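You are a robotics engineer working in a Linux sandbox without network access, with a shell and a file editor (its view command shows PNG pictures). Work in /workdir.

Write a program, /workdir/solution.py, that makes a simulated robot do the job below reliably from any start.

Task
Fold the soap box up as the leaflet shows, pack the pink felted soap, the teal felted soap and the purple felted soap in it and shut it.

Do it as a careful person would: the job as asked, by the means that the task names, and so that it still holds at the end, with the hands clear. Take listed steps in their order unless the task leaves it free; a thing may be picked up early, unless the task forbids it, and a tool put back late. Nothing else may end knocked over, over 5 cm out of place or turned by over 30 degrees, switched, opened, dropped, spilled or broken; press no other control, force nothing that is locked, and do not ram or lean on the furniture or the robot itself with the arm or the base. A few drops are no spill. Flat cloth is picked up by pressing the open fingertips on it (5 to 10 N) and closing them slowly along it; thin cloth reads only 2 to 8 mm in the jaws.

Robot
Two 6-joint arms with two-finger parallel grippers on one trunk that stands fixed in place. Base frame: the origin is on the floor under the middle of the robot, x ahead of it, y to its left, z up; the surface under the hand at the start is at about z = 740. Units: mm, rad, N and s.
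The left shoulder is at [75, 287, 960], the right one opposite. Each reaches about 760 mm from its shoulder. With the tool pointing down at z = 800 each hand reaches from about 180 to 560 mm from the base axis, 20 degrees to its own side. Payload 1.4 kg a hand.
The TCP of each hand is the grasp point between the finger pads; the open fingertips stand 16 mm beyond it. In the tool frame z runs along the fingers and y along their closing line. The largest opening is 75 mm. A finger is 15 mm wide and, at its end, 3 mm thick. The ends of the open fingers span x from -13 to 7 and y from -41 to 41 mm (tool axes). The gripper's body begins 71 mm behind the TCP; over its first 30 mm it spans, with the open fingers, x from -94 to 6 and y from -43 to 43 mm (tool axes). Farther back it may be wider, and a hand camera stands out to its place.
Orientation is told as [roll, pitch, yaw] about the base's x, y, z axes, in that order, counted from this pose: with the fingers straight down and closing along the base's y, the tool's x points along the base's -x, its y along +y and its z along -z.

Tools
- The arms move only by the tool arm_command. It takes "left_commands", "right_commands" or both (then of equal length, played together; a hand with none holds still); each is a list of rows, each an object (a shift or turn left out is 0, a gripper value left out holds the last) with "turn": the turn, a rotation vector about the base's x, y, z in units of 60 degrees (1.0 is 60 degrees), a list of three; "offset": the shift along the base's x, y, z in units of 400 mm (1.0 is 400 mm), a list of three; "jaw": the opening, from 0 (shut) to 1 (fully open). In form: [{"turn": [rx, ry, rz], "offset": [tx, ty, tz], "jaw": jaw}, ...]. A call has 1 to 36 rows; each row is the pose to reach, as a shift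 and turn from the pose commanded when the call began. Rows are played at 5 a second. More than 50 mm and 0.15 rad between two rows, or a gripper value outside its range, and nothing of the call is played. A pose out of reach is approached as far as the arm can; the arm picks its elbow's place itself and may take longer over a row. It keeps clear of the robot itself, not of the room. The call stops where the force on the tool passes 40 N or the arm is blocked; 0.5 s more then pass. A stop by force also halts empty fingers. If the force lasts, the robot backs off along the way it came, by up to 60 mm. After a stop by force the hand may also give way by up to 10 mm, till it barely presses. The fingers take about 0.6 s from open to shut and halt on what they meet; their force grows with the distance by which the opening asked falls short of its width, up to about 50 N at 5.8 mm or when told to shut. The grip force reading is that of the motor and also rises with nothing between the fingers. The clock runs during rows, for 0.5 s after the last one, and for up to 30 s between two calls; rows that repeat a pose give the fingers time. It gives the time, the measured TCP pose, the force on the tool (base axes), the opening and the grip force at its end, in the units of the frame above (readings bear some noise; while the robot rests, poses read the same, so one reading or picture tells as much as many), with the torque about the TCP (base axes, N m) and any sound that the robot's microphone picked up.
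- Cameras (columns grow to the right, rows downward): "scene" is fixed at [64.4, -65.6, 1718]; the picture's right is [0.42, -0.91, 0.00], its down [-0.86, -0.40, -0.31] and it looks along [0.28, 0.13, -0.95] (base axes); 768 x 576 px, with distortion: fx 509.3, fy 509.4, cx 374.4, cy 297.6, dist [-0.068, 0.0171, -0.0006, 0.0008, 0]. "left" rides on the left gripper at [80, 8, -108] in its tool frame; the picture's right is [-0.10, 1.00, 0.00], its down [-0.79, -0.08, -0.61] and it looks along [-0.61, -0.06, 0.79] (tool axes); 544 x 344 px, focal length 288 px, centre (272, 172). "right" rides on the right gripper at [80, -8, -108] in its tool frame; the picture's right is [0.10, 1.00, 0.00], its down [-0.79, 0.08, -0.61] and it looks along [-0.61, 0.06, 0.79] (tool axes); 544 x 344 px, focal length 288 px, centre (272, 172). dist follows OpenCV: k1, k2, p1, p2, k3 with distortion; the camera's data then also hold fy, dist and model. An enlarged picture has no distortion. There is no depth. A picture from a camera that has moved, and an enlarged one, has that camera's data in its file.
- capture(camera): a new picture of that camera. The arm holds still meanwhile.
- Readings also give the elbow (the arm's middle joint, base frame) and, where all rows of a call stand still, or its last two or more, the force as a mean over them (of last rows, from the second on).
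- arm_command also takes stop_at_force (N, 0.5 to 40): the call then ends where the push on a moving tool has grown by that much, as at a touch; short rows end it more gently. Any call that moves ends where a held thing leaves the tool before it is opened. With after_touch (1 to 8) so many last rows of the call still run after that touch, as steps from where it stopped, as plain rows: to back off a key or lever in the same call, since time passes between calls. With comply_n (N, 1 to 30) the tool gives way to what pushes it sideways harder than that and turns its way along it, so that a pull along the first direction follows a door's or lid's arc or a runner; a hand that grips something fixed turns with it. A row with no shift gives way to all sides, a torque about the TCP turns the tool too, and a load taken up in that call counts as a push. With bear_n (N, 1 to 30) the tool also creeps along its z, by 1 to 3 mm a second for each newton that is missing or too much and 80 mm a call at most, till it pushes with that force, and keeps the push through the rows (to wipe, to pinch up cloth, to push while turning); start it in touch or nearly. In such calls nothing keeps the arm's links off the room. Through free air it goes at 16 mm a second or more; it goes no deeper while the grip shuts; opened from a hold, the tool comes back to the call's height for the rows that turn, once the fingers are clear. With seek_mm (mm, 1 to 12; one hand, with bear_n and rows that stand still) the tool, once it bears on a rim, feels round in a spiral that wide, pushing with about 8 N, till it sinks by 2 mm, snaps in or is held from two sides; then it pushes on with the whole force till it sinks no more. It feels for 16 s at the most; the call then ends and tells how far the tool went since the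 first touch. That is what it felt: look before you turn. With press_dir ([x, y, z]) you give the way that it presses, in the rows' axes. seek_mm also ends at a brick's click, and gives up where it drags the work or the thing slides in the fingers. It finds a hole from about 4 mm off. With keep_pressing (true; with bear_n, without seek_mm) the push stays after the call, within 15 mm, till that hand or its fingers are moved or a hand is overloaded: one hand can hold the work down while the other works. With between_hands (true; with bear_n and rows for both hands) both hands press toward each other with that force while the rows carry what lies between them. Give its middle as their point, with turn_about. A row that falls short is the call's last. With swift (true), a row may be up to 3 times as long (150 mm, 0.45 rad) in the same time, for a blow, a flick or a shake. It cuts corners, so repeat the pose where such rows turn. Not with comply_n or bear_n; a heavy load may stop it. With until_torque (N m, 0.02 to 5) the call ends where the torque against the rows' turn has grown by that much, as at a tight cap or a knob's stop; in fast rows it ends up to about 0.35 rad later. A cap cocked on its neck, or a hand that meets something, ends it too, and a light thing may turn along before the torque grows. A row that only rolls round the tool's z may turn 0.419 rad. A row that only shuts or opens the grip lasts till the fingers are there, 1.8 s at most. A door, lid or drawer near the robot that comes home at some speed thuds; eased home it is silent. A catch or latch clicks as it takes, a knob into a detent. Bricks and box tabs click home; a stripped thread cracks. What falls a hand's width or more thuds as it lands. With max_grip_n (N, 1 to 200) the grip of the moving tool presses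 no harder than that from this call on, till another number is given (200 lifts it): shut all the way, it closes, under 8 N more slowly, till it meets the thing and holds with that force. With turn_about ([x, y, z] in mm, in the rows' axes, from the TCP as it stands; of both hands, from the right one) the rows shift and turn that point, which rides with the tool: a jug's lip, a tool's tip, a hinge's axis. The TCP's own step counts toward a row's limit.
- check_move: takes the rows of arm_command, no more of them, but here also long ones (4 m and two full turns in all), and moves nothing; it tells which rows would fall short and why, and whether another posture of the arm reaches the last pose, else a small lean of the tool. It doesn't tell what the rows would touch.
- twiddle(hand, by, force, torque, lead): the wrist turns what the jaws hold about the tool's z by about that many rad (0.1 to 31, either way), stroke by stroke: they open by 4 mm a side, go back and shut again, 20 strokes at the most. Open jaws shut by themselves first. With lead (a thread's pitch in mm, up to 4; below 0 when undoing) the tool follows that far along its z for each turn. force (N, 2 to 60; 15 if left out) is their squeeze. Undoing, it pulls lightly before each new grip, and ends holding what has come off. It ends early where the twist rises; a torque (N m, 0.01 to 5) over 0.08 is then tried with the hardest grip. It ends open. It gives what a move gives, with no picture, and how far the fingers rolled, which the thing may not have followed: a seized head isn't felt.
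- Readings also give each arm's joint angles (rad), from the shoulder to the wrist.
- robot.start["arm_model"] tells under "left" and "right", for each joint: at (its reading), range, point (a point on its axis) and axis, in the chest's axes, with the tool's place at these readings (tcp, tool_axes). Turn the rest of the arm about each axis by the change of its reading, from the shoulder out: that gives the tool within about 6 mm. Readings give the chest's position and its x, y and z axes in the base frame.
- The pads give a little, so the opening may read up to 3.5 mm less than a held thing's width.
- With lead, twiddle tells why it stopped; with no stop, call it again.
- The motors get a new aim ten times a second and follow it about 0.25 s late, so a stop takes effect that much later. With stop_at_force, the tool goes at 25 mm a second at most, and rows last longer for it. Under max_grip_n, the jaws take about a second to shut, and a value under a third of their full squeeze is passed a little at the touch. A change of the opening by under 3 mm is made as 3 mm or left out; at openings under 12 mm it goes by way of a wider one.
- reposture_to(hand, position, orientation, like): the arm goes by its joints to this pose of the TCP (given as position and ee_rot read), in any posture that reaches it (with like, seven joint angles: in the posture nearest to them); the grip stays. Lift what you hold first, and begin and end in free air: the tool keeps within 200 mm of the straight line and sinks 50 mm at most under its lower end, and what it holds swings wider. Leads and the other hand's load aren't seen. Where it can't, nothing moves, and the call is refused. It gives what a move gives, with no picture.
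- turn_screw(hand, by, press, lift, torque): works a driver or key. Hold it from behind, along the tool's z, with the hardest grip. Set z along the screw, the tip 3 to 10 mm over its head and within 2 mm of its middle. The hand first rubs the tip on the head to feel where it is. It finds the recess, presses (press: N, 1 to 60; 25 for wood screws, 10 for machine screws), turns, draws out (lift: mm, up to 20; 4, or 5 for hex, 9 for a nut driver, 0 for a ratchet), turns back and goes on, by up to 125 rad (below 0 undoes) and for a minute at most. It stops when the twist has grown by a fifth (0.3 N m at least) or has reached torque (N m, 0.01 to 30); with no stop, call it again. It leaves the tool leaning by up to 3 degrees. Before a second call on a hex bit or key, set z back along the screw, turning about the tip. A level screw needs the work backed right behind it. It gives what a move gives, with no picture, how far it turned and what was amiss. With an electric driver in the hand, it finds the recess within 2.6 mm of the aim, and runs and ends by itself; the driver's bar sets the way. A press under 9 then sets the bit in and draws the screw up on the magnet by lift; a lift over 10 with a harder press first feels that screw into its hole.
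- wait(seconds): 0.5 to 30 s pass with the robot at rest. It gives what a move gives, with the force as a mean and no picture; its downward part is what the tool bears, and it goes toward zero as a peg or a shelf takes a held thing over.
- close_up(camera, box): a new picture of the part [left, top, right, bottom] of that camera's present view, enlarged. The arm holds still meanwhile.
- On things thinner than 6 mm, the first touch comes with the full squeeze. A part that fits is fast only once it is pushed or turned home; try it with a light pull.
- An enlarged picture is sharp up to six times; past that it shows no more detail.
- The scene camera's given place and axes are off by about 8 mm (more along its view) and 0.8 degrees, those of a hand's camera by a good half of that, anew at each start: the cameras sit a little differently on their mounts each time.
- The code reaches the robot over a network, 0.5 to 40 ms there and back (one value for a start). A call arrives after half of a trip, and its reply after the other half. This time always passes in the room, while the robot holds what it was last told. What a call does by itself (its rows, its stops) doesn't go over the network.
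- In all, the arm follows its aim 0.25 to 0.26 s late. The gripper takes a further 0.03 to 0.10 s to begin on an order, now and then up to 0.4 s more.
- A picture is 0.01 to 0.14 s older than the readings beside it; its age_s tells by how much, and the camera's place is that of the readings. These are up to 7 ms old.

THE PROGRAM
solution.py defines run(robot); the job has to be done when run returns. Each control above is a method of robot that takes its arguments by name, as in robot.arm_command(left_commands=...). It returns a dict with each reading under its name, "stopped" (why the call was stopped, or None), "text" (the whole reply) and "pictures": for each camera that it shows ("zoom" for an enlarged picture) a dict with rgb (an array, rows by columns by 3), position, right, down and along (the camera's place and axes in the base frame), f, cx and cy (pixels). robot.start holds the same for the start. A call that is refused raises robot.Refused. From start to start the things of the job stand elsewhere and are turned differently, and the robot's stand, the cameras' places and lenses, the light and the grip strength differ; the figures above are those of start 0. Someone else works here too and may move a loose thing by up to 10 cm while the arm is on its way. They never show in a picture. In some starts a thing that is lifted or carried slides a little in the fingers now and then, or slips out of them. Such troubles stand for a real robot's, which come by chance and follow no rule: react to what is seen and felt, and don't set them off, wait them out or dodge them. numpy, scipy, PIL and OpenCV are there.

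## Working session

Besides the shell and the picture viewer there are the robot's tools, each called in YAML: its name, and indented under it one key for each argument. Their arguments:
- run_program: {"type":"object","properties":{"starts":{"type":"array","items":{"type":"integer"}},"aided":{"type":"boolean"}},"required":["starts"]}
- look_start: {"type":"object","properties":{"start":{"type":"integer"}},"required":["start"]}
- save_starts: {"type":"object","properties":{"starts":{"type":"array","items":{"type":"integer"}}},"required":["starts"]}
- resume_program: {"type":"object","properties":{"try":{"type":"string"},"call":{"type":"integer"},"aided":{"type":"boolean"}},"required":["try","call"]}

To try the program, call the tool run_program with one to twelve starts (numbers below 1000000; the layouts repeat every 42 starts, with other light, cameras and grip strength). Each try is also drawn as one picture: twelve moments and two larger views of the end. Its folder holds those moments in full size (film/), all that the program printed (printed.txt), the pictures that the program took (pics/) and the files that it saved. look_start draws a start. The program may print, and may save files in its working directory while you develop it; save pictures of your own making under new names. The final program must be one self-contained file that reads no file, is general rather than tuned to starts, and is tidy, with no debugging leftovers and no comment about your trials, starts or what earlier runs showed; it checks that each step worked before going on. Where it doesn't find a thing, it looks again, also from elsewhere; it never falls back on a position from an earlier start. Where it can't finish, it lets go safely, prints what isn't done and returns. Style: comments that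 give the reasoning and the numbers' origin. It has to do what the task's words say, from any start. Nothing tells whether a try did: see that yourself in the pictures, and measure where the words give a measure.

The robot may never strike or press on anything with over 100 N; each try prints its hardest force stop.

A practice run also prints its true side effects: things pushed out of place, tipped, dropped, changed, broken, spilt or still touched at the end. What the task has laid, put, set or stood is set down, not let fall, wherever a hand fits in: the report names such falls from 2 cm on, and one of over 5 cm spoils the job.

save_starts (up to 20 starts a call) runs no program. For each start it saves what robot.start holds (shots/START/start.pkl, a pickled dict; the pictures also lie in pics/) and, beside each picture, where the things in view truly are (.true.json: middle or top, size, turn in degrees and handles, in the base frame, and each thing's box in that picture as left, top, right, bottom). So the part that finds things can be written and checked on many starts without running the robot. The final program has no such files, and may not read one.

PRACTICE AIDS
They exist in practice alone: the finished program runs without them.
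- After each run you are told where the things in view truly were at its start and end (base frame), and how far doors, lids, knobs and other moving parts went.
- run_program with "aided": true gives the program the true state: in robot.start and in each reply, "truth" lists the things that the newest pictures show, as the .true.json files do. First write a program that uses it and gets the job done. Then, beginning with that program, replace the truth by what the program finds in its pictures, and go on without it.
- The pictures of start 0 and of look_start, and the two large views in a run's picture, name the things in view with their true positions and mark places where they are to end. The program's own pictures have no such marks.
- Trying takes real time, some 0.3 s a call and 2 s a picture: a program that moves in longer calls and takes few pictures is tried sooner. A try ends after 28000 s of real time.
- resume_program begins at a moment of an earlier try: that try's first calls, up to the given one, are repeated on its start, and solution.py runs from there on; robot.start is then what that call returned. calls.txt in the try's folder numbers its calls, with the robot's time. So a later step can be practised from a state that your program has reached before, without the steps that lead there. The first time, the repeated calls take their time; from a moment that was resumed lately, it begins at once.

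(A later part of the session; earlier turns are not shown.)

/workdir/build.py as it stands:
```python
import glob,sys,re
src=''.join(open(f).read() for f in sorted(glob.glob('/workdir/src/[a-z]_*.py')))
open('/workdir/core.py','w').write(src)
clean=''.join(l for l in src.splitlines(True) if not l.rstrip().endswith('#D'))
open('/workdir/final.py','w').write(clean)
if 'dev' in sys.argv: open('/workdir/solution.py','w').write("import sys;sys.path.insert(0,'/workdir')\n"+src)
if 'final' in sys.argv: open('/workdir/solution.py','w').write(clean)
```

View /workdir/o.png

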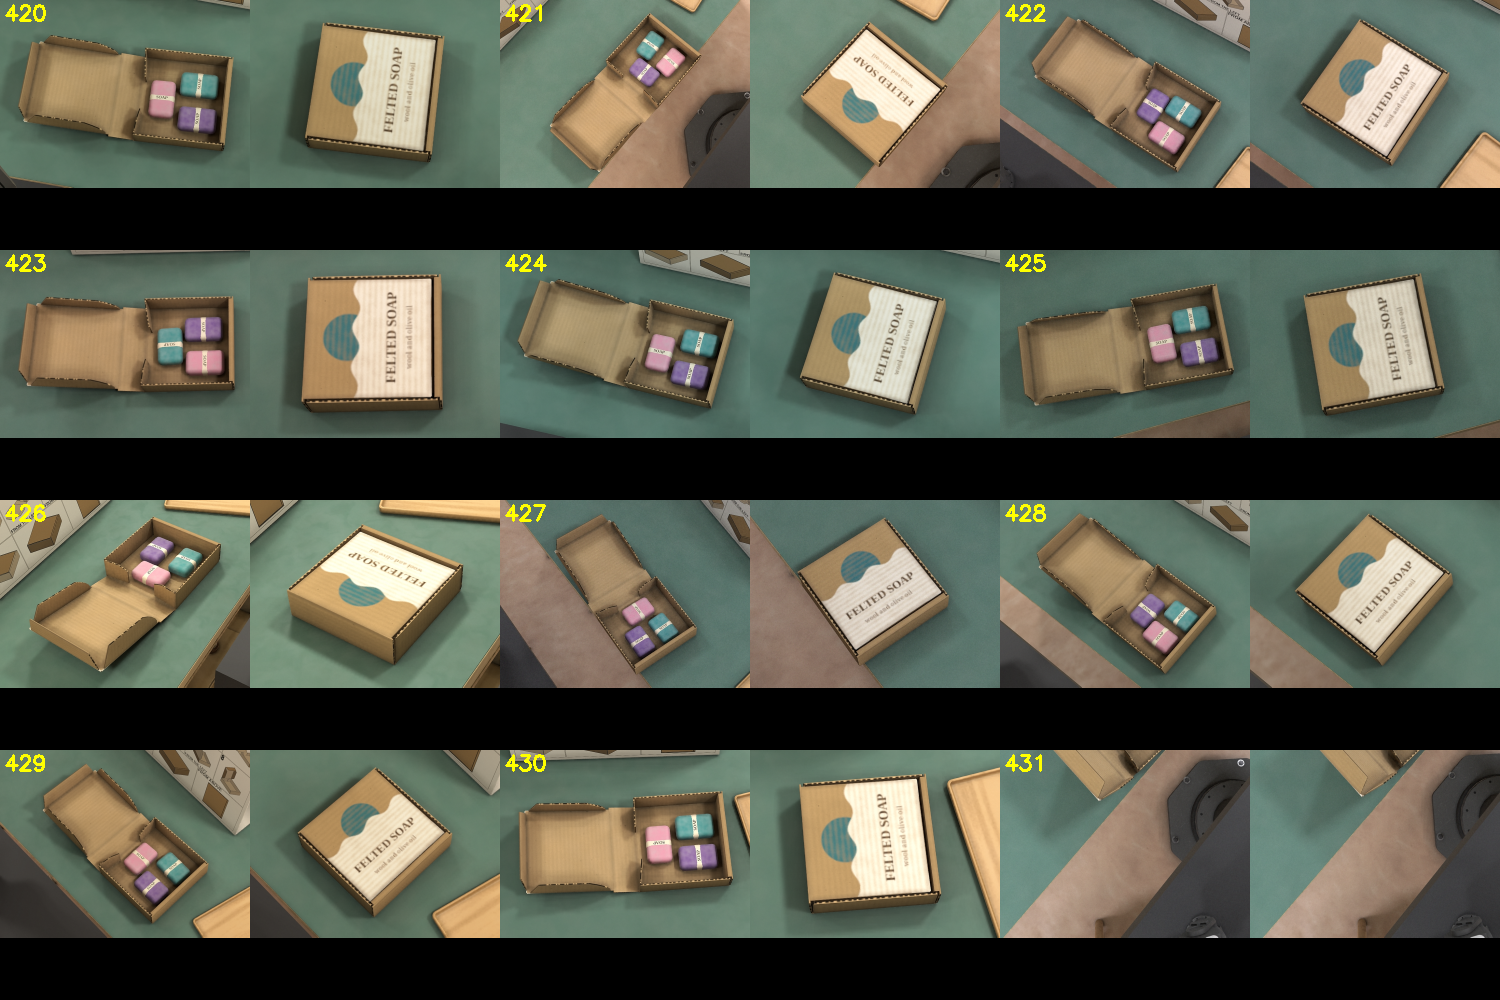

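View /workdir/runs/112_start431/film.png

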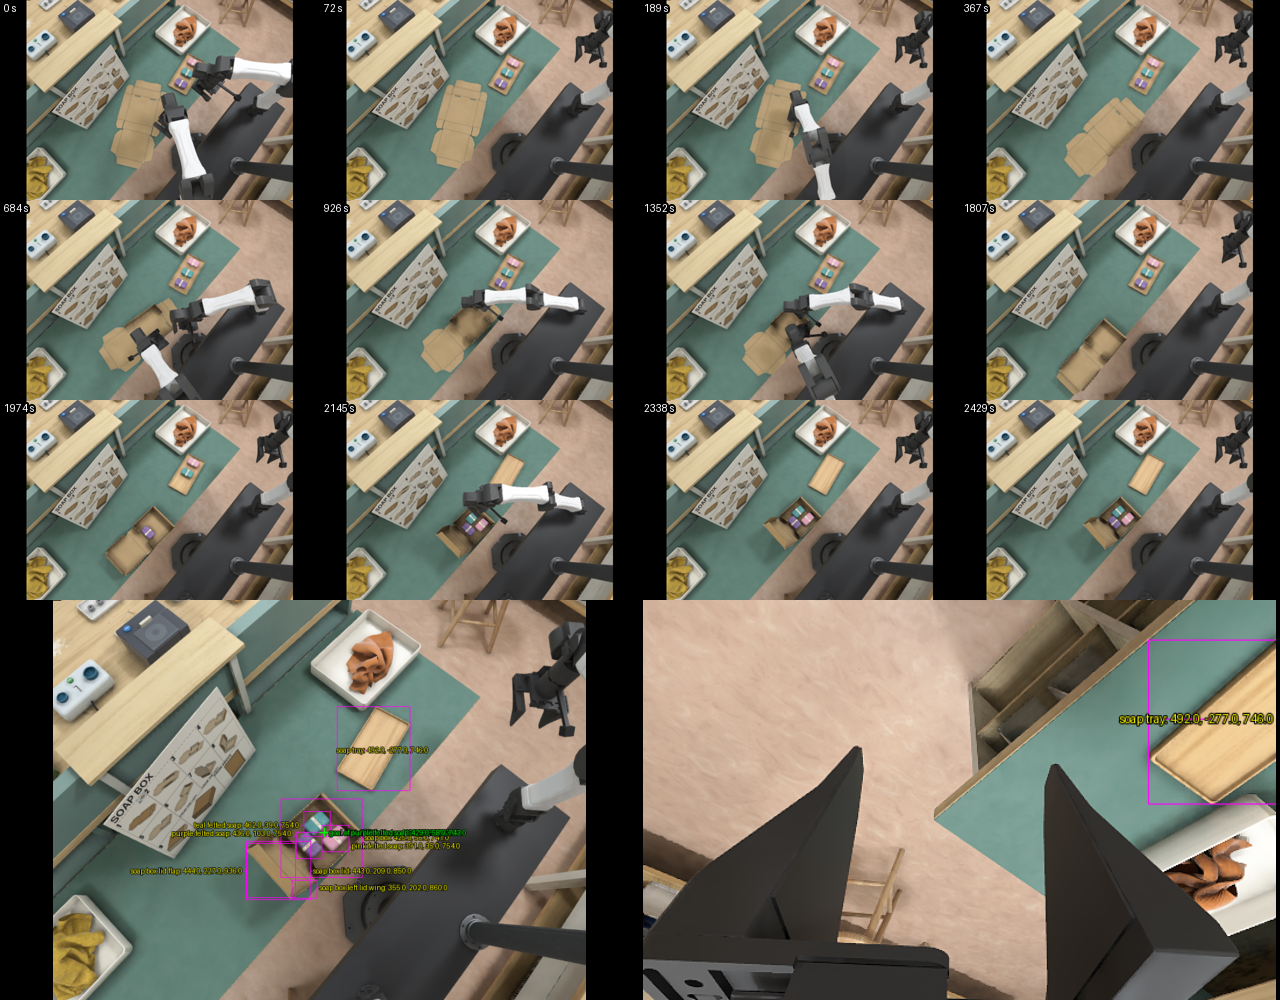

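```bash
cd /workdir && cat replay.py | head -40; head -3 runs/112_start431/calls.txt | cut -c1-250; grep -n "wait" runs/112_start431/calls.txt | cut -c1-100 | grep "10\b" | tail; ls runs/112_start431/pics | tail -3; ls runs/112_start431
```

```text
import sys,json,pickle,glob,time
from core import *
import dev,core
from PIL import Image
for run in sys.argv[1:]:
    s=run.split('start')[1]
    rig=dev.offline(run+'/s0',vars(core));st=pickle.load(open(f'shots/{s}/start.pkl','rb'))
    files=sorted(glob.glob(f'runs/{run}/v*.pkl'))
    vs,bd,uns,T,tb=pickle.load(open(files[0],'rb'))
    B=Belief();B.state[:3]=bd['state'][:3];B=B.followed([dev.unpack(x,View) for x in vs],{},30,6);print(run)
    for h in HANDS:
        q0=np.array(st[h+'_joint angles'])[[0,1,3,4,5,6]];v0=View(st['pictures'][h],h,np.ones(3),0,q0);V=[]
        for f in sorted(glob.glob(f'runs/{run}/pics/*_{h}.json'))[1:4]:
            P=json.load(open(f));P['rgb']=np.array(Image.open(f[:-4]+'png').convert('RGB'))
            Rc=np.array([P['right'],P['down'],P['along']]).T;R=Rc@v0.mount[1].T;p=np.array(P['position'])-R@v0.mount[0]
            KNOWN_ERRORS[h]=NO_ERRORS;V.append(View(P,h,rig.gains[h],rig.edge,inverse(h,p,R)))
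        B.learn_mount(V[0],finger_tips(V));M=[]
        for v in V: v.correct(B.state);v.cover(arm_spheres(h,v.q))
        for v in V: B,m=B.calibrated(v);M.append(m*100)
        print(' ',h[0],np.array(M).round(),np.degrees(B.arm_errors(h)[:6]),B.arm_errors(h)[6:9],B.box.xy-tb['centre'][:2])
    out=[];last={}
    for f in files[1:]:
        vs,bd,uns,T2,tb2=pickle.load(open(f,'rb'));vs=[dev.unpack(x,View) for x in vs]
        B.put(Box(B.box.xy+np.subtract(tb2['centre'],tb['centre'])[:2],B.box.yaw+tb2['yaw']-tb['yaw'],B.angles|T2));tb=tb2
        old=B;B=B.followed(vs,{},20,5)
        for v in vs[1:]:
            if v.camera in last and abs(last[v.camera]-v.q).max()<0.15: continue
            last[v.camera]=v.q;a,b=agreement(B.box,[v]);tip=lambda B:B.box.local((lambda p,R:p+R@[0,0,100])(*forward(v.camera,v.q,B.arm_errors(v.camera))))
            out.append('%s%.0f/%.0f'%(v.camera[0],100*a/b,np.linalg.norm(tip(B)-tip(old))))
    print('  ',*out)
    for h in HANDS: print('  ',np.degrees(B.arm_errors(h)[:6]),B.arm_errors(h)[6:9],np.degrees(B.arm_errors(h)[9:]),B.box.xy-tb['centre'][:2])
1 0.8 s reposture_to
2 1.5 s reposture_to
3 4.7 s arm_command
55:55 110.1 s wait
109:109 210.2 s wait
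467:467 910.8 s wait
997_left.png
999_zoom.json
999_zoom.png
calls.txt
film
film.png
pics
printed.txt
solution.py
```

```bash
cd /workdir && cat > w.py <<'EOF'
import sys
L=[l.split() for l in open(f'runs/{sys.argv[1]}/calls.txt')]
print(' '.join(f'{b[0]}:{float(b[1])-float(a[1]):.0f}' for a,b in zip(L,L[1:]) if b[3]=='wait' and float(b[1])-float(a[1])>2.9))
EOF
python3 w.py 112_start431; python3 w.py 112_start420; ls runs/112_start431/pics | grep png | sort -n | awk -F_ '$1>780' | tr '\n' ' ' | sed 's/.png//g; s/_zoom/z/g; s/_left/l/g; s/_right/r/g; s/_scene/s/g'
```

```text
51:3 53:3 55:3 57:3 59:3 74:3 76:3 78:3 80:3 82:3 101:3 103:3 105:3 107:3 109:3 128:3 130:3 132:3 134:3 136:3 159:4 211:11 232:3 234:3 236:3 238:3 241:3 262:3 264:3 266:3 268:3 270:3 287:5 304:10 323:7 368:6 397:7 443:7 465:3 467:3 469:3 471:3 473:3 487:3 489:3 491:3 493:3 495:3 532:3 534:3 536:3 538:3 540:3 559:3 561:3 563:3 565:3 567:3 585:3 587:3 589:3 591:3 593:3 625:6 723:3 725:3 727:3 729:3 731:3 758:4 780:3 782:3 784:3 786:3 788:3 808:4 846:11 867:3 869:3 887:3 889:3 891:3 893:3 895:3 912:4 928:10 972:4 975:6
49:3 51:3 53:3 55:3 57:3 76:3 78:3 80:3 82:3 84:3 99:4 139:10 159:3 161:3 163:3 165:3 167:3 185:3 187:3 189:3 191:3 193:3 213:4 232:10 251:7 276:6 299:6 322:6 343:3 345:3 347:3 350:3 352:3 379:3 381:3 383:3 386:3 388:3 403:3 405:3 407:3 409:3 411:3 439:6 508:3 510:3 512:3 514:3 516:3 543:4 565:3 567:3 569:3 571:3 573:3 590:4 609:10 646:3 648:3 650:3 652:3 654:3 672:3 674:3 676:3 678:3 680:3 700:5 716:10 742:4 745:6 848:4
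796z 797l 800z 801l 825z 826l 828z 829l 855z 856l 874z 875l 877z 878s 880z 881l 896z 898z 899l 912z 913l 915z 916l 937z 938l 963z 964l 980z 981l 996z 997l 999z 1000s 1002z 1003l 1017z 1019z 1020l 1047z 1048s 1050r 1060z 1061r 1062r 1071r 1073s 1075l 1084z 1085l 1086l 1095l 1097s 1099r 1105z 1106r 1107r 1116r 1118s 1120r 1130z 1131r 1132r 1141r 1143s 1144z 1148z 1151z 1152r 1160z 1161z 1162z 1167z 1168r 1176z 1177z 1178z 1183z 1184r 1194z 1195z 1196z 1209z 1210r 1219z 1220s 1221z 1222z 1223z 1224z 1225z 1226z 1227z 1228z 1229z 1230z 1231z 1232z 1233z 1234z 1235z 1236z 1237z 1238z 1239z 1240z 1241z 1242z 1243z 1255z 1256r 1265z 1266s 1267z 1268z 1269z 1270z 1271z 1272z 1273z 1274z 1275z 1276z 1277z 1278z 1279z 1280z 1281z 1282z 1283z 1284z 1285z 1286z 1287z 1288z 1289z 1290s 1291z 1292z 1293z 1294z 1295z 1296z 1297z 1298z 1299z 1300z 1301z 1302z 1303z 1304z 1305z 1306z 1307z 1308z 1309z 1310z 1311z 1312z 1313z 1314z 1315z 1316s 1317z 1318z 1319z 1320z 1321z 1322z 1323z 1324z 1325z 1326z 1327z 1328z 1329z 1330z 1331z 1332z 1333z 1334z 1335z 1336z 1337z 1338z 1339z 1340s 1341z 1342z 1343z 1344z 1345z 1346z 1347z 1348z 1349z 1350z 1351z 1352z 1353z 1354z 1355z 1356z 1357z 1358z 1359z 1360z 1361z 1362z 1363z 1364s 1365z 1366z 1367z 1368z 1369z 1370z 1371z 1372z 1373z 1374z 1375z 1376z 1377z 1378z 1379z 1380z 1381z 1382z 1383z 1384z 1385z 1386z 
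```

```bash
cd /workdir && cat > mm.py <<'EOF'
import sys,glob,cv2,numpy as np
d=sys.argv[1];W=int(sys.argv[2]);ims=[]
for n in sys.argv[4:]:
    f=glob.glob(f'runs/{d}/pics/{int(n):03d}_*.png')[0];im=cv2.imread(f);H=W*3//4;s=min(W/im.shape[1],H/im.shape[0]);im=cv2.resize(im,None,fx=s,fy=s,interpolation=cv2.INTER_AREA)
    c=np.zeros((H,W,3),np.uint8);c[:im.shape[0],:im.shape[1]]=im[:H,:W];cv2.putText(c,n,(4,20),0,.7,(0,255,255),2);ims.append(c)
k=int(sys.argv[3])
while len(ims)%k: ims.append(ims[0]*0)
cv2.imwrite('o.png',np.vstack([np.hstack(ims[i:i+k]) for i in range(0,len(ims),k)]))
EOF
python3 mm.py 112_start431 500 3 829 855 856 938 1151 1152
```

```text
(no output)
```

View /workdir/o.png

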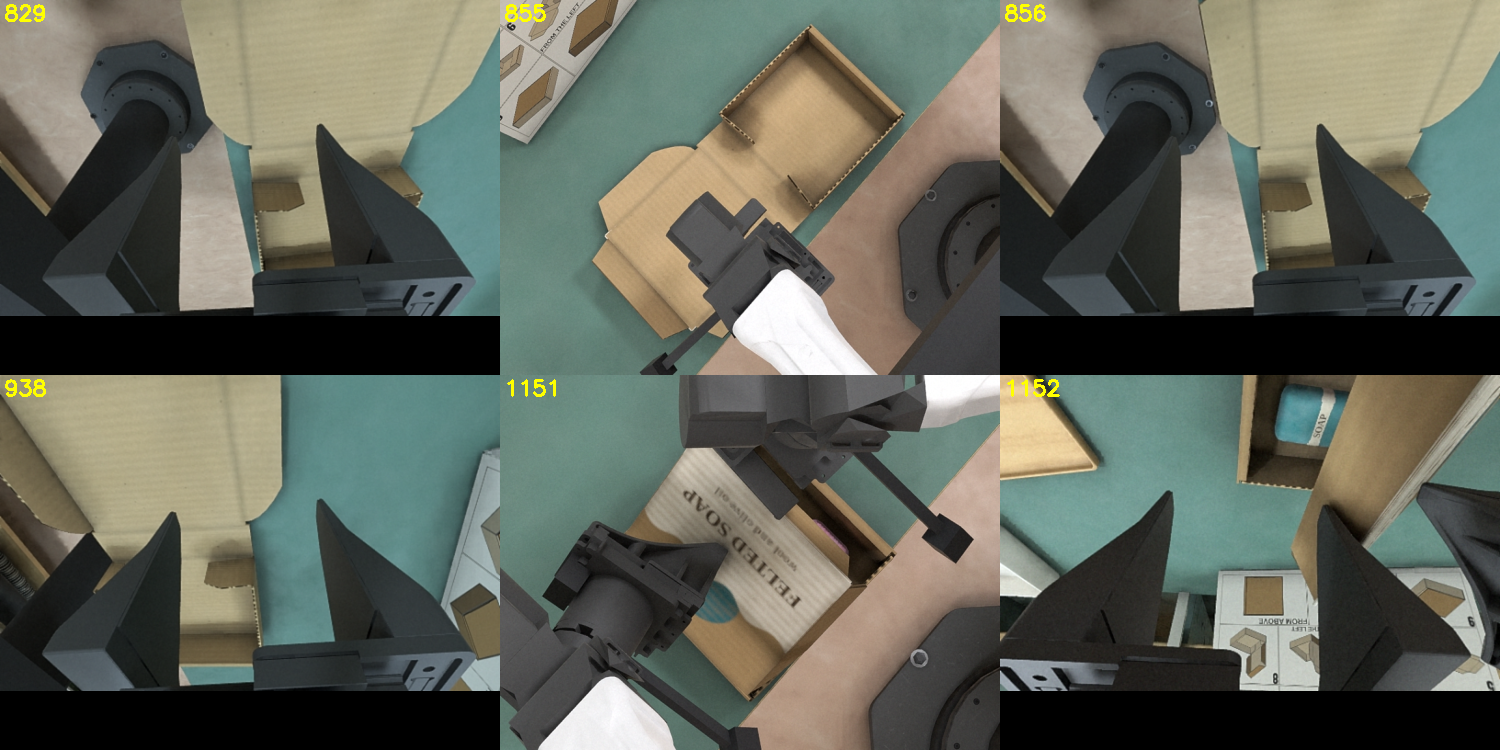

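```bash
cd /workdir && python3 mm.py 112_start431 500 3 875 881 896 899 912 913; sed -n '805,860p' runs/112_start431/calls.txt | awk '{printf "%s:%s:%s ", $1,$2,substr($4,1,4)}'
```

```text
805:1547.9:arm_ 806:1549.4:arm_ 807:1552.3:arm_ 808:1556.8:wait 809:1558.5:arm_ 810:1560.1:arm_ 811:1561.6:arm_ 812:1563.3:arm_ 813:1563.4:clos 814:1563.4:capt 815:1569.1:arm_ 816:1569.1:clos 817:1569.6:capt 818:1577.0:arm_ 819:1577.1:clos 820:1577.1:capt 821:1579.4:arm_ 822:1580.5:arm_ 823:1581.3:arm_ 824:1582.0:arm_ 825:1582.8:arm_ 826:1583.5:arm_ 827:1585.4:arm_ 828:1588.6:arm_ 829:1589.3:arm_ 830:1590.1:arm_ 831:1590.8:arm_ 832:1592.3:arm_ 833:1594.3:arm_ 834:1596.6:arm_ 835:1596.7:clos 836:1603.0:arm_ 837:1603.1:clos 838:1603.1:capt 839:1606.4:arm_ 840:1607.1:arm_ 841:1607.8:arm_ 842:1613.0:arm_ 843:1614.3:arm_ 844:1615.7:arm_ 845:1620.2:arm_ 846:1630.8:wait 847:1634.9:arm_ 848:1636.3:arm_ 849:1637.8:arm_ 850:1639.2:arm_ 851:1639.2:clos 852:1639.2:capt 853:1641.9:arm_ 854:1641.9:clos 855:1642.0:capt 856:1645.8:arm_ 857:1646.6:arm_ 858:1647.3:arm_ 859:1648.0:arm_ 860:1648.8:arm_ 
```

View /workdir/o.png

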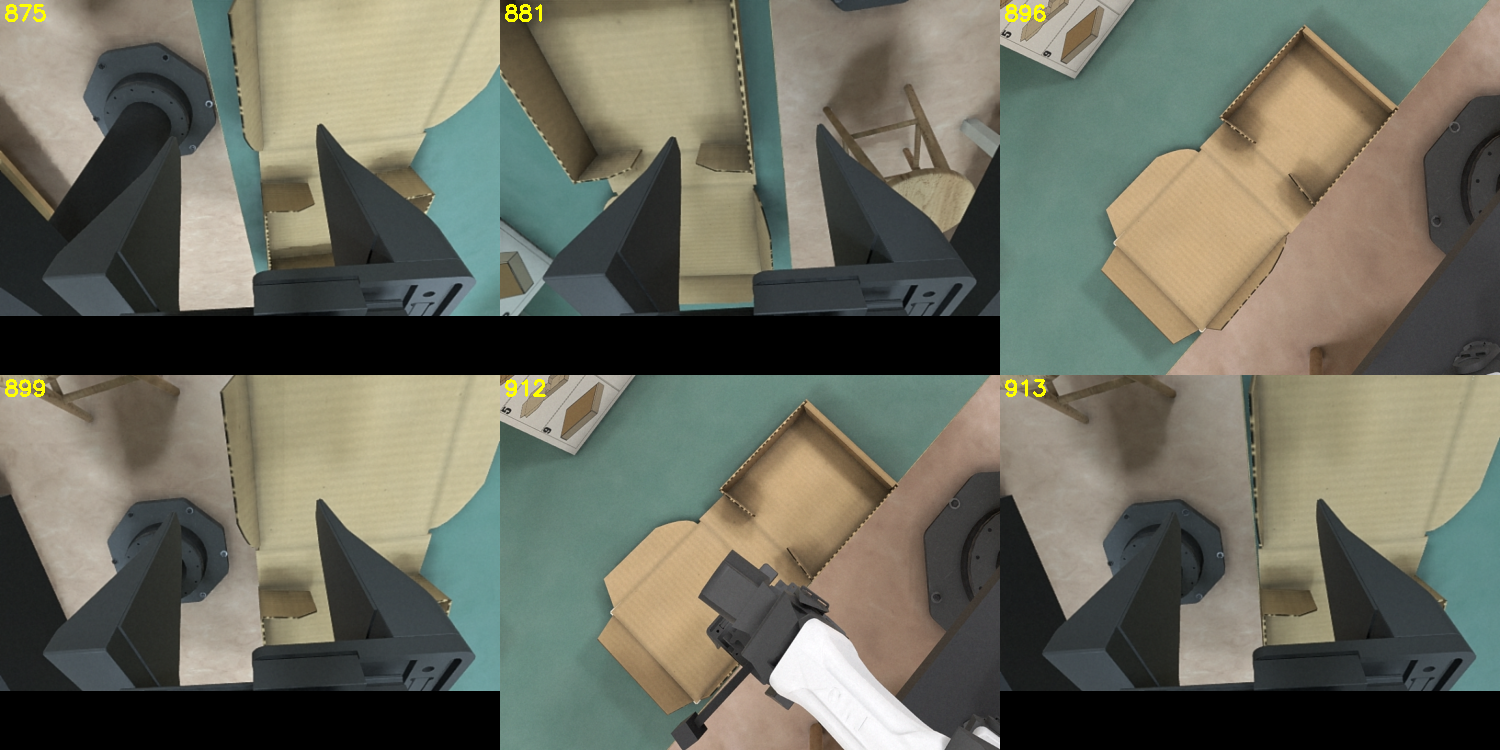

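```bash
cd /workdir && cat > w2.py <<'EOF'
import glob,re
for f in sorted(glob.glob('runs/09[5-9]_*/log.txt')+glob.glob('runs/10[0-2]_*/log.txt')):
    T={};out=[];step=0;pl=''
    for l in open(f):
        if l.startswith('STEP'): step=int(l.split()[1])
        est,_,tr=l.rpartition('|')
        if not est: tr=l
        T.update({k:int(v) for k,v in re.findall(r' (\w+)=(-?\d+)',tr)})
        if 'seen' in est:
            for b,k,v in re.findall(r' (!?)(NW|FW)=(-?\d+)',est):
                if not b and int(v)>55: out.append(f'{k}:{v}/{T.get(k)}')
    if out: print(f.split('/')[1],*out)
EOF
python3 w2.py; sed -n '/^class Belief/,$p' src/b_see.py | grep -v "#D$"
```

```text
096_start7 NW:71/71 NW:95/94 FW:73/73 FW:91/91
096_start9 NW:69/71 NW:98/99 FW:74/73 FW:87/92
098_start1 NW:68/69 NW:96/96 FW:73/72 FW:95/95
098_start11 NW:71/72 NW:94/96 FW:73/72 FW:94/94
098_start14 NW:73/73 NW:96/95 FW:77/74 FW:86/91 FW:94/99
098_start23 NW:70/71 NW:94/93 FW:71/73 FW:94/96
098_start28 NW:72/71 NW:95/94 FW:73/72 FW:93/94
099_start12 NW:71/72 NW:98/99 FW:74/74 FW:73/74 FW:73/74 FW:73/74 FW:73/74 FW:73/74 FW:73/74 FW:74/74 FW:75/75 FW:75/75 FW:76/76 FW:86/82 FW:83/82
099_start13 NW:71/72 NW:95/95 FW:74/74 FW:95/97
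099_start14 NW:73/73 NW:96/94 FW:71/73 FW:90/94
099_start16 NW:71/71 NW:94/94 FW:72/72 FW:92/93
099_start18 NW:72/72 NW:95/96 FW:72/73 FW:89/90
099_start23 NW:71/71 NW:95/95 FW:72/73 FW:95/96
099_start24 NW:69/69 NW:92/92 FW:72/72 FW:92/93
099_start33 NW:70/72 NW:97/97 FW:69/73 FW:87/93
099_start37 NW:73/71 NW:94/93 FW:73/72 FW:89/95
099_start4 NW:71/72 NW:97/96 FW:72/73 FW:91/93
099_start7 NW:73/73 NW:95/95 FW:73/73 FW:94/94
100_start10 NW:69/72 NW:96/96 FW:72/73 FW:94/96
100_start12 NW:71/72 NW:95/96 FW:72/73 FW:72/73 FW:88/88
100_start24 NW:71/71 NW:91/94 FW:71/72 FW:92/94
100_start34 NW:69/69 NW:94/94 FW:72/74 FW:92/95
100_start4 NW:69/70 NW:94/94 FW:71/73 FW:84/86 FW:86/88 FW:86/88 FW:90/88
100_start41 NW:70/71 NW:95/94 FW:72/73 FW:86/88
100_start7 NW:71/72 NW:97/97 FW:73/73 FW:95/95
101_start0 NW:71/72 NW:98/97 FW:74/73 FW:89/90
101_start15 NW:70/72 NW:93/94 FW:71/73 FW:94/96
101_start17 NW:63/64 NW:67/67 NW:92/93 FW:72/73 FW:99/98
101_start2 NW:65/65
101_start24 NW:65/64 NW:78/79 NW:97/98 FW:66/67 FW:89/91
101_start25 NW:68/68 NW:93/94 FW:73/72 FW:85/95 FW:102/101
101_start3 NW:71/72 NW:96/97 FW:62/62 FW:61/62 FW:65/66 FW:90/91
101_start33 NW:69/71 NW:96/96 FW:72/73 FW:89/91
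101_start5 NW:72/72 NW:94/94 FW:72/72 FW:92/92
101_start6 NW:71/72 NW:90/90 FW:72/73 FW:90/93
101_start7 NW:66/66 NW:95/95 FW:73/72 FW:92/92
101_start8 NW:70/71 NW:96/96 FW:72/72 FW:90/90
102_start43 NW:60/61 NW:66/66 NW:68/69 NW:98/98 FW:67/67 FW:67/67 FW:91/92
102_start51 NW:64/65 NW:63/65 NW:63/65 NW:64/65 NW:63/65 NW:63/65 NW:63/65 NW:64/65 NW:63/65 NW:63/65 NW:63/65 NW:63/65 NW:63/65 NW:63/65 NW:63/65 NW:63/65 NW:64/65 NW:64/65 NW:64/65 NW:64/65 NW:64/65 NW:64/65 NW:65/65 NW:64/65 NW:65/65 NW:64/65 NW:65/65 NW:66/67 NW:86/86 NW:100/100 FW:74/74 FW:94/94
102_start53 NW:68/67 NW:68/67 NW:100/100 FW:67/68 FW:95/95
102_start55 NW:67/68 NW:96/96 FW:72/72 FW:93/93
102_start58 NW:72/72 NW:93/94 FW:74/73 FW:90/90
102_start61 NW:68/68 NW:97/98 FW:73/73 FW:94/94
102_start62 NW:65/65 NW:64/65 NW:67/68 NW:97/96 FW:67/68 FW:94/95
102_start63 NW:64/64 NW:64/64 NW:65/65 NW:94/94 FW:68/68 FW:95/95
102_start64 NW:67/68 NW:91/90 FW:68/68 FW:93/93
102_start68 NW:73/73 NW:96/95 FW:68/68 FW:89/89
102_start69 NW:62/62 NW:62/62 NW:68/69 NW:93/93 FW:68/68 FW:88/88
class Belief:
    """A Kalman filter of the unknowns, and the creases' angles."""

    def __init__(self):
        arm = np.r_[np.radians([0.8, 1.4, 2, 3.5, 2, 2.5]), 4, 4, 4, np.radians([0.5, 0.8, 0.1]),
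                    4.5, 3.5, 4.5, np.radians([0.5] * 3)]
        spread = np.diag(np.r_[10, 10, 0.05, arm, arm, [9] * 3, np.radians([0.9] * 3)])
        # Ahead of its shoulder a hand reads nearly right: the shoulder's shift makes up for the other errors.
        for hand in HANDS:
            q, part = np.radians([0, 30, 90, 60, 90, 0]), spread[ERRORS[hand]]
            part[6:9] = 2 * part[6:9] - error_effects(hand, q, forward(hand, q, NO_ERRORS)[0], NO_ERRORS)[:3] @ part[:12]
        self.state, self.cov = np.zeros(UNKNOWNS), spread @ spread.T
        self.angles = dict.fromkeys(NAMES, 0.0)

    @property
    def box(self):
        return Box(self.state[:2], np.degrees(self.state[2]), self.angles)

    def put(self, box):
        self.state[:3], self.angles = [*box.xy, np.radians(box.yaw)], dict(box.angles)

    def copy(self):
        other = Belief()
        other.state, other.cov, other.angles = self.state.copy(), self.cov.copy(), dict(self.angles)
        return other

    def loosen(self, mm, deg):
        """The box may have moved by about this much."""
        self.cov[:3, :3] += np.diag(vec(mm, mm, np.radians(deg)) ** 2)

    def arm_errors(self, hand):
        return self.state[ERRORS[hand]][:12]

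    def learn_mount(self, view, tips):
        """The fingertips' pixels tell how the camera really sits on the hand."""
        part = np.arange(UNKNOWNS)[ERRORS[view.camera]][12:]

        def pixels(state):
            view.correct(state)
            p, R = forward(view.camera, view.q, state[ERRORS[view.camera]])
            return view.project(vec([6, -39, 15.3], [6, 39, 15.3]) @ R.T + p).ravel()

        J = np.zeros((4, UNKNOWNS))
        start = self.state.copy()
        for _ in range(3):
            now = pixels(self.state)
            for i in part:
                J[:, i] = (pixels(self.state + np.eye(UNKNOWNS)[i] * 1e-3) - now) / 1e-3
            gain = self.cov @ J.T @ np.linalg.inv(J @ self.cov @ J.T + np.eye(4) * 0.5 ** 2)
            self.state = start + gain @ (tips.ravel() - now + J @ (self.state - start))
        self.cov -= gain @ J @ self.cov

    def learn_height(self, hand, effects, error):
        """A fingertip is higher by `error` than the arm's model has it; a touch tells that to a millimetre."""
        first = ERRORS[hand].start
        H = np.zeros(UNKNOWNS)
        H[first:first + 12] = effects
        # What the model leaves out is put down to the shoulder's height.
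        self.cov[first + 8, first + 8] += 2.0 ** 2
        gain = self.cov @ H / (H @ self.cov @ H + 1)
        self.state = self.state + gain * error
        self.cov -= np.outer(gain, H @ self.cov)

    def fitted(self, views, folds=None, reaches=(10, 6, 4, 3, 3), jitter=1.0, only=None, guess=0):
        """The belief after fitting the card's contour in the views.

        `folds` tells for some creases by how many degrees they may be off. Each view may be off by
        a further `jitter` mm and 0.15 degrees as many times: the play that joint offsets leave.
        """
        folds = folds or {}
        first = UNKNOWNS + len(folds)
        size = first + 6 * len(views)
        prior = np.zeros((size, size))
        prior[:UNKNOWNS, :UNKNOWNS] = np.linalg.inv(self.cov)
        play = np.tile(np.repeat([jitter, np.radians(0.15) * jitter], 3), len(views))
        prior[UNKNOWNS:, UNKNOWNS:] = np.diag(np.r_[np.radians(list(folds.values())), play] ** -2)
        change, new = np.zeros(size), self.copy()
        change[:UNKNOWNS] = guess
        new.state += guess
        for reach in reaches:
            box = new.box
            placed = box.placed()
            J, shifts, trust = [], [], []
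            for i, view in enumerate(views):
                own = slice(first + 6 * i, first + 6 * i + 6)
                moves = view.correct(new.state, change[own])
                panel, x, px, normal, shift, backed = match_edges(box, view, reach, only)
                g = np.stack([((view.project(x + e) - px) * normal).sum(1) for e in (EX, EY, EZ)], 1)
                rows = np.zeros((len(x), size))
                rows[:, :2], rows[:, 2] = g[:, :2], np.cross(x - placed["base"][1], g)[:, 2]
                for j, name in enumerate(folds):
                    R, t = placed[name]
                    pivot, axis = R @ [*PANELS[name][1], CARD / 2] + t, R @ [*PANELS[name][2], 0]
                    rows[:, UNKNOWNS + j] = np.cross(x - pivot, g) @ axis * MOVES_WITH[name][panel]
                rows[:, own] = -np.c_[g, np.cross(x - view.p, g)]
                rows[:, ERRORS[view.camera]] = rows[:, own] @ moves
                J.append(rows)
                shifts.append(shift)
                # Neighbouring points err together: each counts as good to 1.5 px, card on card to 3 px.
                trust.append(np.where(backed, 3.0, 1.5) ** -2)
            J, shifts, trust = np.vstack(J), np.concatenate(shifts), np.concatenate(trust)
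            step = np.zeros(size)
            for scale in np.geomspace(reach, max(reach / 6, 1), 8):
                weight = trust / (1 + ((shifts - J @ step) / scale) ** 2) ** 2
                information = J.T @ (J * weight[:, None]) + prior
                step = np.linalg.solve(information, J.T @ (weight * shifts) - prior @ change)
            change += step
            new.state = self.state + change[:UNKNOWNS]
            for name, angle in zip(folds, change[UNKNOWNS:first]):
                new.angles[name] = self.angles[name] + np.degrees(angle)
        for i, view in enumerate(views):
            view.correct(new.state, change[first + 6 * i:first + 6 * i + 6])
        new.cov = np.linalg.inv(information)[:UNKNOWNS, :UNKNOWNS]
        return new

    def calibrated(self, view):
        """The belief after a hand's look at the flat blank, and the share of the contour that bears it out.

        At first such a picture may be 40 px off, so the fit starts from the best of many draws of the arm's errors.
        """
        grid = vec(*itertools.product(range(-170, 171, 9), range(-225, 371, 9), [CARD]))
        card = np.any([inside(PANELS[name][3], grid) for name in NAMES], 0)
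        x, part = self.box.world(grid), ERRORS[view.camera]
        cardness = np.clip(view.tan / view.light / 0.03, -1, 1)

        def overlap(guess):
            view.correct(self.state + guess)
            px = view.project(x)
            seen = view.shows(px) & (x[:, 0] > view.edge)
            return (view.sample(cardness, px[seen]) * np.where(card[seen], 1, -1)).sum() / (seen.sum() + 20)

        guesses = np.zeros((500, UNKNOWNS))
        guesses[1:, part] = np.random.default_rng(0).multivariate_normal(np.zeros(18), 2 * self.cov[part, part], 499)
        fits = []
        for guess in sorted(guesses, key=overlap)[-4:]:
            new = self.fitted([view], reaches=(14, 10, 6, 4, 3, 3), guess=guess)
            found, total = agreement(new.box, [view])
            fits.append((found / (total + 10), new))
        return max(fits, key=lambda fit: fit[0])[::-1]

    def shifted_to_fit(self, views, only, mm, deg):
        """The belief with the box at the best of a grid of places, judged by the panels `only`."""
        steps = [np.linspace(-k, k, n) for k, n in ((mm, 25), (mm, 25), (np.radians(deg), 11))]
        grid = np.array(list(itertools.product(*steps)))
        score, box = -2 * ((grid / grid.max(0)) ** 2).sum(1), self.box
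        for view in views:
            view.correct(self.state)
            _, x, px, normal, backed = visible_edges(box, view, only)
            if len(x):
                g = np.stack([((view.project(x + e) - px) * normal).sum(1) for e in (EX, EY, EZ)], 1)
                shift = grid @ np.c_[g[:, :2], np.cross(x - box.world([0, 0, 0]), g)[:, 2]].T
                reach = int(min(abs(shift).max(), 70)) + 1
                strength = maximum_filter1d(np.minimum(edge_strength(view, px, normal, backed, reach)[1], 0.6), 9)
                k = np.clip(np.rint(2 * (shift + reach)).astype(int), 0, 4 * reach)
                score += strength[np.arange(len(x)), k] @ np.where(backed, 0.4, 1)
        new = self.copy()
        new.state[:3] += grid[score.argmax()]
        return new

    def realigned(self, scene, view, only):
        """In a new posture a hand may be 20 mm off. If its view then fits badly, the arm's errors are sought anew."""
        def share(belief):
            found, total = agreement(belief.box, [view], only)
            return (found + 5) / (total + 10)

        usual = share(self.fitted([scene, view], reaches=(6, 4, 3), only=only))
        if usual > 0.6:
            return self
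        new, part = self.fitted([scene], reaches=(6, 4, 3), only=only), ERRORS[view.camera]
        new.loosen(2, 0.5)
        new.cov[part, part] += Belief().cov[part, part] / 4
        guess = np.zeros(UNKNOWNS)
        guess[part][6:8] = new.state[:2] - new.shifted_to_fit([view], only, 24, 0.1).state[:2]
        new = new.fitted([scene, view], reaches=(10, 6, 4, 3), only=only, guess=guess)
        return new if share(new) > max(usual + 0.2, 0.6) else self

    def best_angles(self, views, names, candidates):
        """Of the candidates for a crease and those that hang on it, the angles that the views bear out best."""
        moving, others = MOVES_WITH[names[0]], []
        for view in views:
            view.correct(self.state)
            others.append(view.project(edge_places(self.box)[0][~moving[EDGE_PANEL] & (EDGE_CREASE == 0)]))

        def merit(angles):
            box = self.box.changed(angles)
            score = -0.5 * misplaced(box, views, moving)
            for (px, found, backed), other in zip(borne_out(box, views, moving, 2.0), others):
                # A contour that falls on another panel's edge proves nothing.
                score += np.minimum(proof(found, backed), cdist(px, other).min(1) > 3.5).sum()
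            return score

        return max((dict(zip(names, np.atleast_1d(row))) for row in candidates), key=merit)

    def rocked(self, views, only, mm, deg):
        """The angles of a box whose lid hangs just above the table.

        The crease creeps back by some degrees. And the lid nearly balances the box, which may rest on either.
        """
        fits = []
        for on_lid in (False, True):
            new = self.copy()
            new.angles["base"] = on_lid * (self.angles["back"] + 0.78 * self.angles["lid"])
            new = new.shifted_to_fit(views, only, mm, deg)
            new.loosen(mm / 3, deg / 3)
            new = new.fitted(views, dict.fromkeys(["back", "base"][:1 + on_lid], 2), (10, 6, 4, 3), only=only)
            found, total = agreement(new.box, views, only)
            fits.append((found / (total + 10) - 0.02 * on_lid, new.angles))
        return max(fits, key=lambda fit: fit[0])[1]

    def followed(self, views, unsure, mm=20, deg=5):
        """The belief after the box has moved a little and the creases in `unsure` have changed.

        Its keys are tuples of creases, its values the angles that they may have now.
        """
        changed = [name for names in unsure for name in names]
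        still = ~np.any([MOVES_WITH[name] for name in changed] + [np.zeros(len(NAMES), bool)], 0)
        new = self.copy()
        new.angles["base"] = 0
        if 0 != self.angles["back"] < 15 and "back" not in changed:
            new.angles = new.rocked(views, still, mm, deg)
        new = new.shifted_to_fit(views, still, mm, deg)
        new.loosen(mm / 3, deg / 3)
        for view in views[1:]:
            # What the arm's model leaves out changes with its posture, by about a millimetre.
            new.cov[ERRORS[view.camera], ERRORS[view.camera]][6:9, 6:9] += np.eye(3)
            new = new.realigned(views[0], view, still)

        def refined(belief):
            return belief.fitted(views, dict.fromkeys(changed, 4), reaches=(6, 4, 3, 3))

        def merit(belief):
            box = refined(belief).box
            return sum(proof(*seen).sum() for _, *seen in borne_out(box, views)) - 0.5 * misplaced(box, views, ~still)

        if not unsure:
            return refined(new)
        rough, sought = new.fitted(views, reaches=(6, 4, 3), only=still), new.copy()
        for names, candidates in list(unsure.items()) * min(len(unsure), 2):
            rough.angles |= rough.best_angles(views, names, candidates)
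        sought.state[:3], sought.angles = rough.state[:3], rough.angles
        # With a whole wall or the lid left out, the box's place may be some millimetres off and mislead the search.
        return refined(max(sought, new, key=merit) if max(map(len, unsure)) > 1 else sought)
```

save_starts:
  starts: [431]

```text
shots/431: start.pkl, pics/000_scene.true.json, pics/000_right.true.json, pics/000_left.true.json
```

```bash
cd /workdir && python3 build.py dev && sed -n '/^class View/,/^class Belief/p' src/b_see.py | grep -v "#D$"; cat runs/112_start431/pics/912_zoom.json | head -c 600; ls runs/112_start431/pics | grep png | sort -n | head -24 | tr '\n' ' '
```

```text
class View:
    """A picture and its camera: "scene", or a hand's with the joint readings q. The bench begins at x = `edge`."""

    def __init__(self, picture, camera, gains, edge, q=None, flex=0):
        self.camera, self.q = camera, None if q is None else q + flex
        self.raw, self.edge, self.arms = np.asarray(picture["rgb"], np.float32), edge, None
        self.covered = np.zeros(self.raw.shape[:2], np.uint8)
        self.focal = vec(picture["f"], picture.get("fy", picture["f"]))
        self.centre = vec(picture["cx"], picture["cy"])
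        self.dist = picture.get("dist")
        u, _, vt = np.linalg.svd(np.array([picture["right"], picture["down"], picture["along"]], float).T)
        self.p, self.R = vec(*picture["position"]), u @ vt
        p, R = (np.zeros(3), np.eye(3)) if q is None else forward(camera, q, NO_ERRORS)
        self.mount = R.T @ (self.p - p), R.T @ self.R
        self.balance(gains)

    def balance(self, gains):
        rgb = (self.raw * gains).astype(np.float32)
        # Where red is burnt out but blue is far from it, red is at least as strong as on card.
        burnt = (self.raw[..., 0] > 250) & (self.raw[..., 2] < 225)
        rgb[burnt, 0] = np.maximum(rgb[burnt, 0], 1.18 * rgb[burnt, 1])
        self.rgb = gaussian_filter(rgb, (0.7, 0.7, 0))
        # Red less green is above zero on card and below on the table, in light and in shade.
        self.tan = self.rgb[..., 0] - self.rgb[..., 1]
        self.light = self.rgb[..., 0] + self.rgb[..., 1] + 8

    def correct(self, state, jitter=np.zeros(6)):
        """Puts the camera where the known errors have it; returns how it moves with each of them."""
        errors = state[ERRORS[self.camera]]
        p, R = (np.zeros(3), np.eye(3)) if self.q is None else forward(self.camera, self.q, errors)
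        self.p = p + R @ (self.mount[0] + errors[-6:-3]) + jitter[:3]
        self.R = rot(jitter[3:]) @ R @ rot(errors[-3:]) @ self.mount[1]
        on_mount = np.kron(np.eye(2), R)
        return on_mount if self.q is None else np.c_[error_effects(self.camera, self.q, self.p, errors), on_mount]

    def project(self, x):
        c = (x - self.p) @ self.R
        n = c[..., :2] / np.maximum(c[..., 2:], 10)
        if self.dist is not None:
            k1, k2, p1, p2, k3 = self.dist
            a, b = n[..., 0], n[..., 1]
            r = np.minimum(a * a + b * b, 1.5)
            gain = 1 + k1 * r + k2 * r * r + k3 * r ** 3
            n = np.stack([a * gain + 2 * p1 * a * b + p2 * (r + 2 * a * a),
                          b * gain + p1 * (r + 2 * b * b) + 2 * p2 * a * b], -1)
        return self.centre + self.focal * n

    def sample(self, image, px):
        return map_coordinates(image, [px[..., 1], px[..., 0]], float, order=1, cval=np.nan)

    def cover(self, spheres):
        """Marks what the arms hide."""
        self.covered[:], self.arms = 0, spheres
        # The gripper's body fills the foot of a hand's picture.
        self.covered[280:] = self.q is not None
        depths = (spheres[:, :3] - self.p) @ self.R[:, 2]
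        for px, radius, depth in zip(self.project(spheres[:, :3]), spheres[:, 3], depths):
            if depth > radius + 35 and abs(px).max() < 3000:
                cv2.circle(self.covered, (int(px[0]), int(px[1])), int(self.focal[0] * radius / depth), 1, -1)

    def shows(self, px):
        return self.sample(self.covered, px) < 0.5


def edge_places(box):
    """For each point of the panels' borders: its place, its outward normal and its panel's normal."""
    R, t = (np.array(part)[EDGE_PANEL] for part in zip(*box.placed().values()))
    at, out = (np.einsum("nij,nj->ni", R[:, :, :2], flat) for flat in (EDGE_AT, EDGE_OUT))
    face = R[:, :, 2]
    return at + face * CARD / 2 + t, out, face


def visible_edges(box, view, only=None):
    """The card's contour in a view: panel, place, pixel, outward normal and whether card lies behind."""
    placed, eye = box.placed(), view.p
    x, out, face = edge_places(box)
    # A crease only makes a contour once it is well folded.
    fold = vec(90, *(box.angles[n] for n in NAMES[1:]))[EDGE_CREASE]
    keep = (fold > 40) & (True if only is None else only[EDGE_PANEL])
    panel, x, out, face = EDGE_PANEL[keep], x[keep], out[keep], face[keep]
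    # Of the two corners of a cut, the contour is the one that stands out as seen from the camera.
    facing = np.sign(((eye - x) * face).sum(1))
    open_cut = ((eye - x) * out).sum(1) > 0
    x = x + face * (facing * np.where(open_cut, -0.6, 1) * CARD / 2)[:, None]
    px = view.project(x)
    along = np.cross(face, out)
    tangent = view.project(x + along) - px
    normal = tangent[:, ::-1] * [1, -1] / (np.linalg.norm(tangent, axis=1)[:, None] + 1e-9)
    outward = ((view.project(x + out) - px) * normal).sum(1)
    normal *= np.sign(outward)[:, None]
    # Follow a ray 3.6 mm outside the contour, across any slit: card before it hides it, card behind it backs it.
    aside = np.cross(along, x - eye)
    aside *= (np.sign((aside * out).sum(1)) / np.linalg.norm(aside, axis=1))[:, None]
    ray = x + aside * 3.6 - eye
    reach = np.linalg.norm(ray, axis=1)
    hidden, backed = np.zeros((2, len(x)), bool)
    for i, name in enumerate(NAMES):
        Rn, tn = placed[name]
        e, d = (eye - tn) @ Rn, ray @ Rn
        s = (CARD / 2 - e[2]) / (d[:, 2] + 1e-9)
        hit = e[:2] + d[:, :2] * s[:, None]
        met = inside(PANELS[name][3], hit) & (s > 0) & (panel != i)
        hidden |= met & ((s - 1) * reach < 4)
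        backed |= met
    # Before the floor, the card cannot be told by its colour. Within 30 mm of the bench's edge, the picture decides.
    behind = eye[0] + ray[:, 0] * (TABLE - eye[2]) / np.minimum(ray[:, 2], -1)
    green = view.sample(view.tan, px + 6 * normal) < -0.025 * view.sample(view.light, px + 6 * normal)
    hidden |= ~backed & (behind < view.edge + 30 * ~green)
    h, w = view.tan.shape
    ok = ~hidden & (px > 3).all(1) & (px < [w - 4, h - 4]).all(1) & ((x - eye) @ view.R[:, 2] > 40) & view.shows(px)
    return panel[ok], x[ok], px[ok], normal[ok], backed[ok]


def edge_strength(view, px, normal, backed, reach):
    """How much like the card's contour the picture is, in half pixels along each normal (0 to 1)."""
    offsets = np.arange(-reach - 2, reach + 2.01, 0.5)
    line = px[:, None] + normal[:, None] * offsets[:, None]
    tan, light = view.sample(view.tan, line), view.sample(view.light, line)
    hue = tan / light
    own, other = hue[:, :-8], hue[:, 8:]
    on_table = (tan[:, 2:-6] - tan[:, 6:-2]) / light[:, :-8] / 0.10 * (own > 0.03) * (other < -0.025)
    on_card = abs(np.log(light[:, 2:-6] / light[:, 6:-2])) / 0.25 * (own > 0.04) * (other > 0.04)
    return offsets[4:-4], np.nan_to_num(np.where(backed[:, None], on_card, on_table))


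def match_edges(box, view, reach, only=None):
    """Contour points and how far outward (px) the picture has them."""
    panel, x, px, normal, backed = visible_edges(box, view, only)
    offsets, strength = edge_strength(view, px, normal, backed, reach)
    rows = np.arange(len(px))
    k = (strength * (1 - 0.4 * abs(offsets) / reach))[:, 1:-1].argmax(1) + 1
    a, b, c = strength[rows, k - 1], strength[rows, k], strength[rows, k + 1]
    shift = offsets[k] + 0.5 * np.clip((a - c) / (2 * np.minimum(a - 2 * b + c, -1e-6)), -1, 1)
    ok = b > 0.3
    return panel[ok], x[ok], px[ok], normal[ok], shift[ok], backed[ok]


def borne_out(box, views, only=None, reach=1.5):
    """For each contour point that should show: its pixel, how well the picture bears it out, and if card lies behind."""
    for view in views:
        _, _, px, normal, backed = visible_edges(box, view, only)
        yield px, np.minimum(edge_strength(view, px, normal, backed, reach)[1].max(1) / 0.6, 1), backed


def agreement(box, views, only=None):
    """Number of contour points that the pictures bear out, and of those that should show."""
    _, found, backed = map(np.concatenate, zip(*borne_out(box, views, only)))
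    weight = np.where(backed, 0.6, 1)
    return found @ weight, weight.sum()


def proof(found, backed):
    """A contour against other card is weaker proof: creases and shadows look the same."""
    return np.where(backed, 0.4 * (found - 0.3), found - 0.45)


def misplaced(box, views, only):
    """Number of points of these panels that would lie where a picture shows bare table."""
    x = card_points(box, itertools.compress(NAMES, only))
    count = 0
    for view in views:
        px = view.project(x[(x - view.p) @ view.R[:, 2] > 40])
        near = px[view.shows(px), None] + vec([0, 0], [3, 0], [-3, 0], [0, 3], [0, -3])
        count += (view.sample(view.tan, near) < -0.025 * view.sample(view.light, near)).all(1).sum()
    return count


def finger_tips(views):
    """Pixels of the two open fingertips: the tops of the shapes that rise into the picture and are dark in all views."""
    light = np.max([view.rgb[..., 1] / np.percentile(view.rgb[100:200, 220:330, 1], 70) for view in views], 0)
    tips = []
    for left, right in ((150, 255), (290, 395)):
        dark = cv2.morphologyEx((light[95:215, left:right] < 0.62).astype(np.uint8), cv2.MORPH_OPEN, np.ones((3, 3)))
        count, labels = cv2.connectedComponents(dark)
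        if not dark[-1].any():
            return None
        rows, columns = np.nonzero(labels == np.bincount(labels[-1], dark[-1], count).argmax())
        column = columns[rows <= rows.min() + 2].mean() + left
        # The end is where the brightness is half way from the finger's to the background's.
        down = np.arange(rows.min() - 4, rows.min() + 4.01, 0.1) + 95
        profile = map_coordinates(light, [down, down * 0 + column], order=1)
        tips.append([column, down[np.argmax(profile < (profile[0] + profile[-1]) / 2)]])
    return np.array(tips) if 140 < np.linalg.norm(np.subtract(*tips)) < 178 else None


class Belief:
{"position": [316.6, 233.1, 1789.7], "right": [-0.7475, -0.6642, 0.0], "down": [-0.6411, 0.7215, -0.2616], "along": [0.1737, -0.1955, -0.9652], "f": 1126.3, "cx": 556.1, "cy": -42.4, "age_s": 0.03}000_left.png 000_right.png 000_scene.png 006_scene.png 007_zoom.png 010_left.png 012_left.png 015_left.png 018_left.png 020_left.png 023_left.png 025_left.png 030_right.png 032_right.png 035_right.png 038_right.png 040_right.png 043_zoom.png 044_scene.png 045_zoom.png 046_scene.png 048_zoom.png 049_left.png 082_zoom.png 
```

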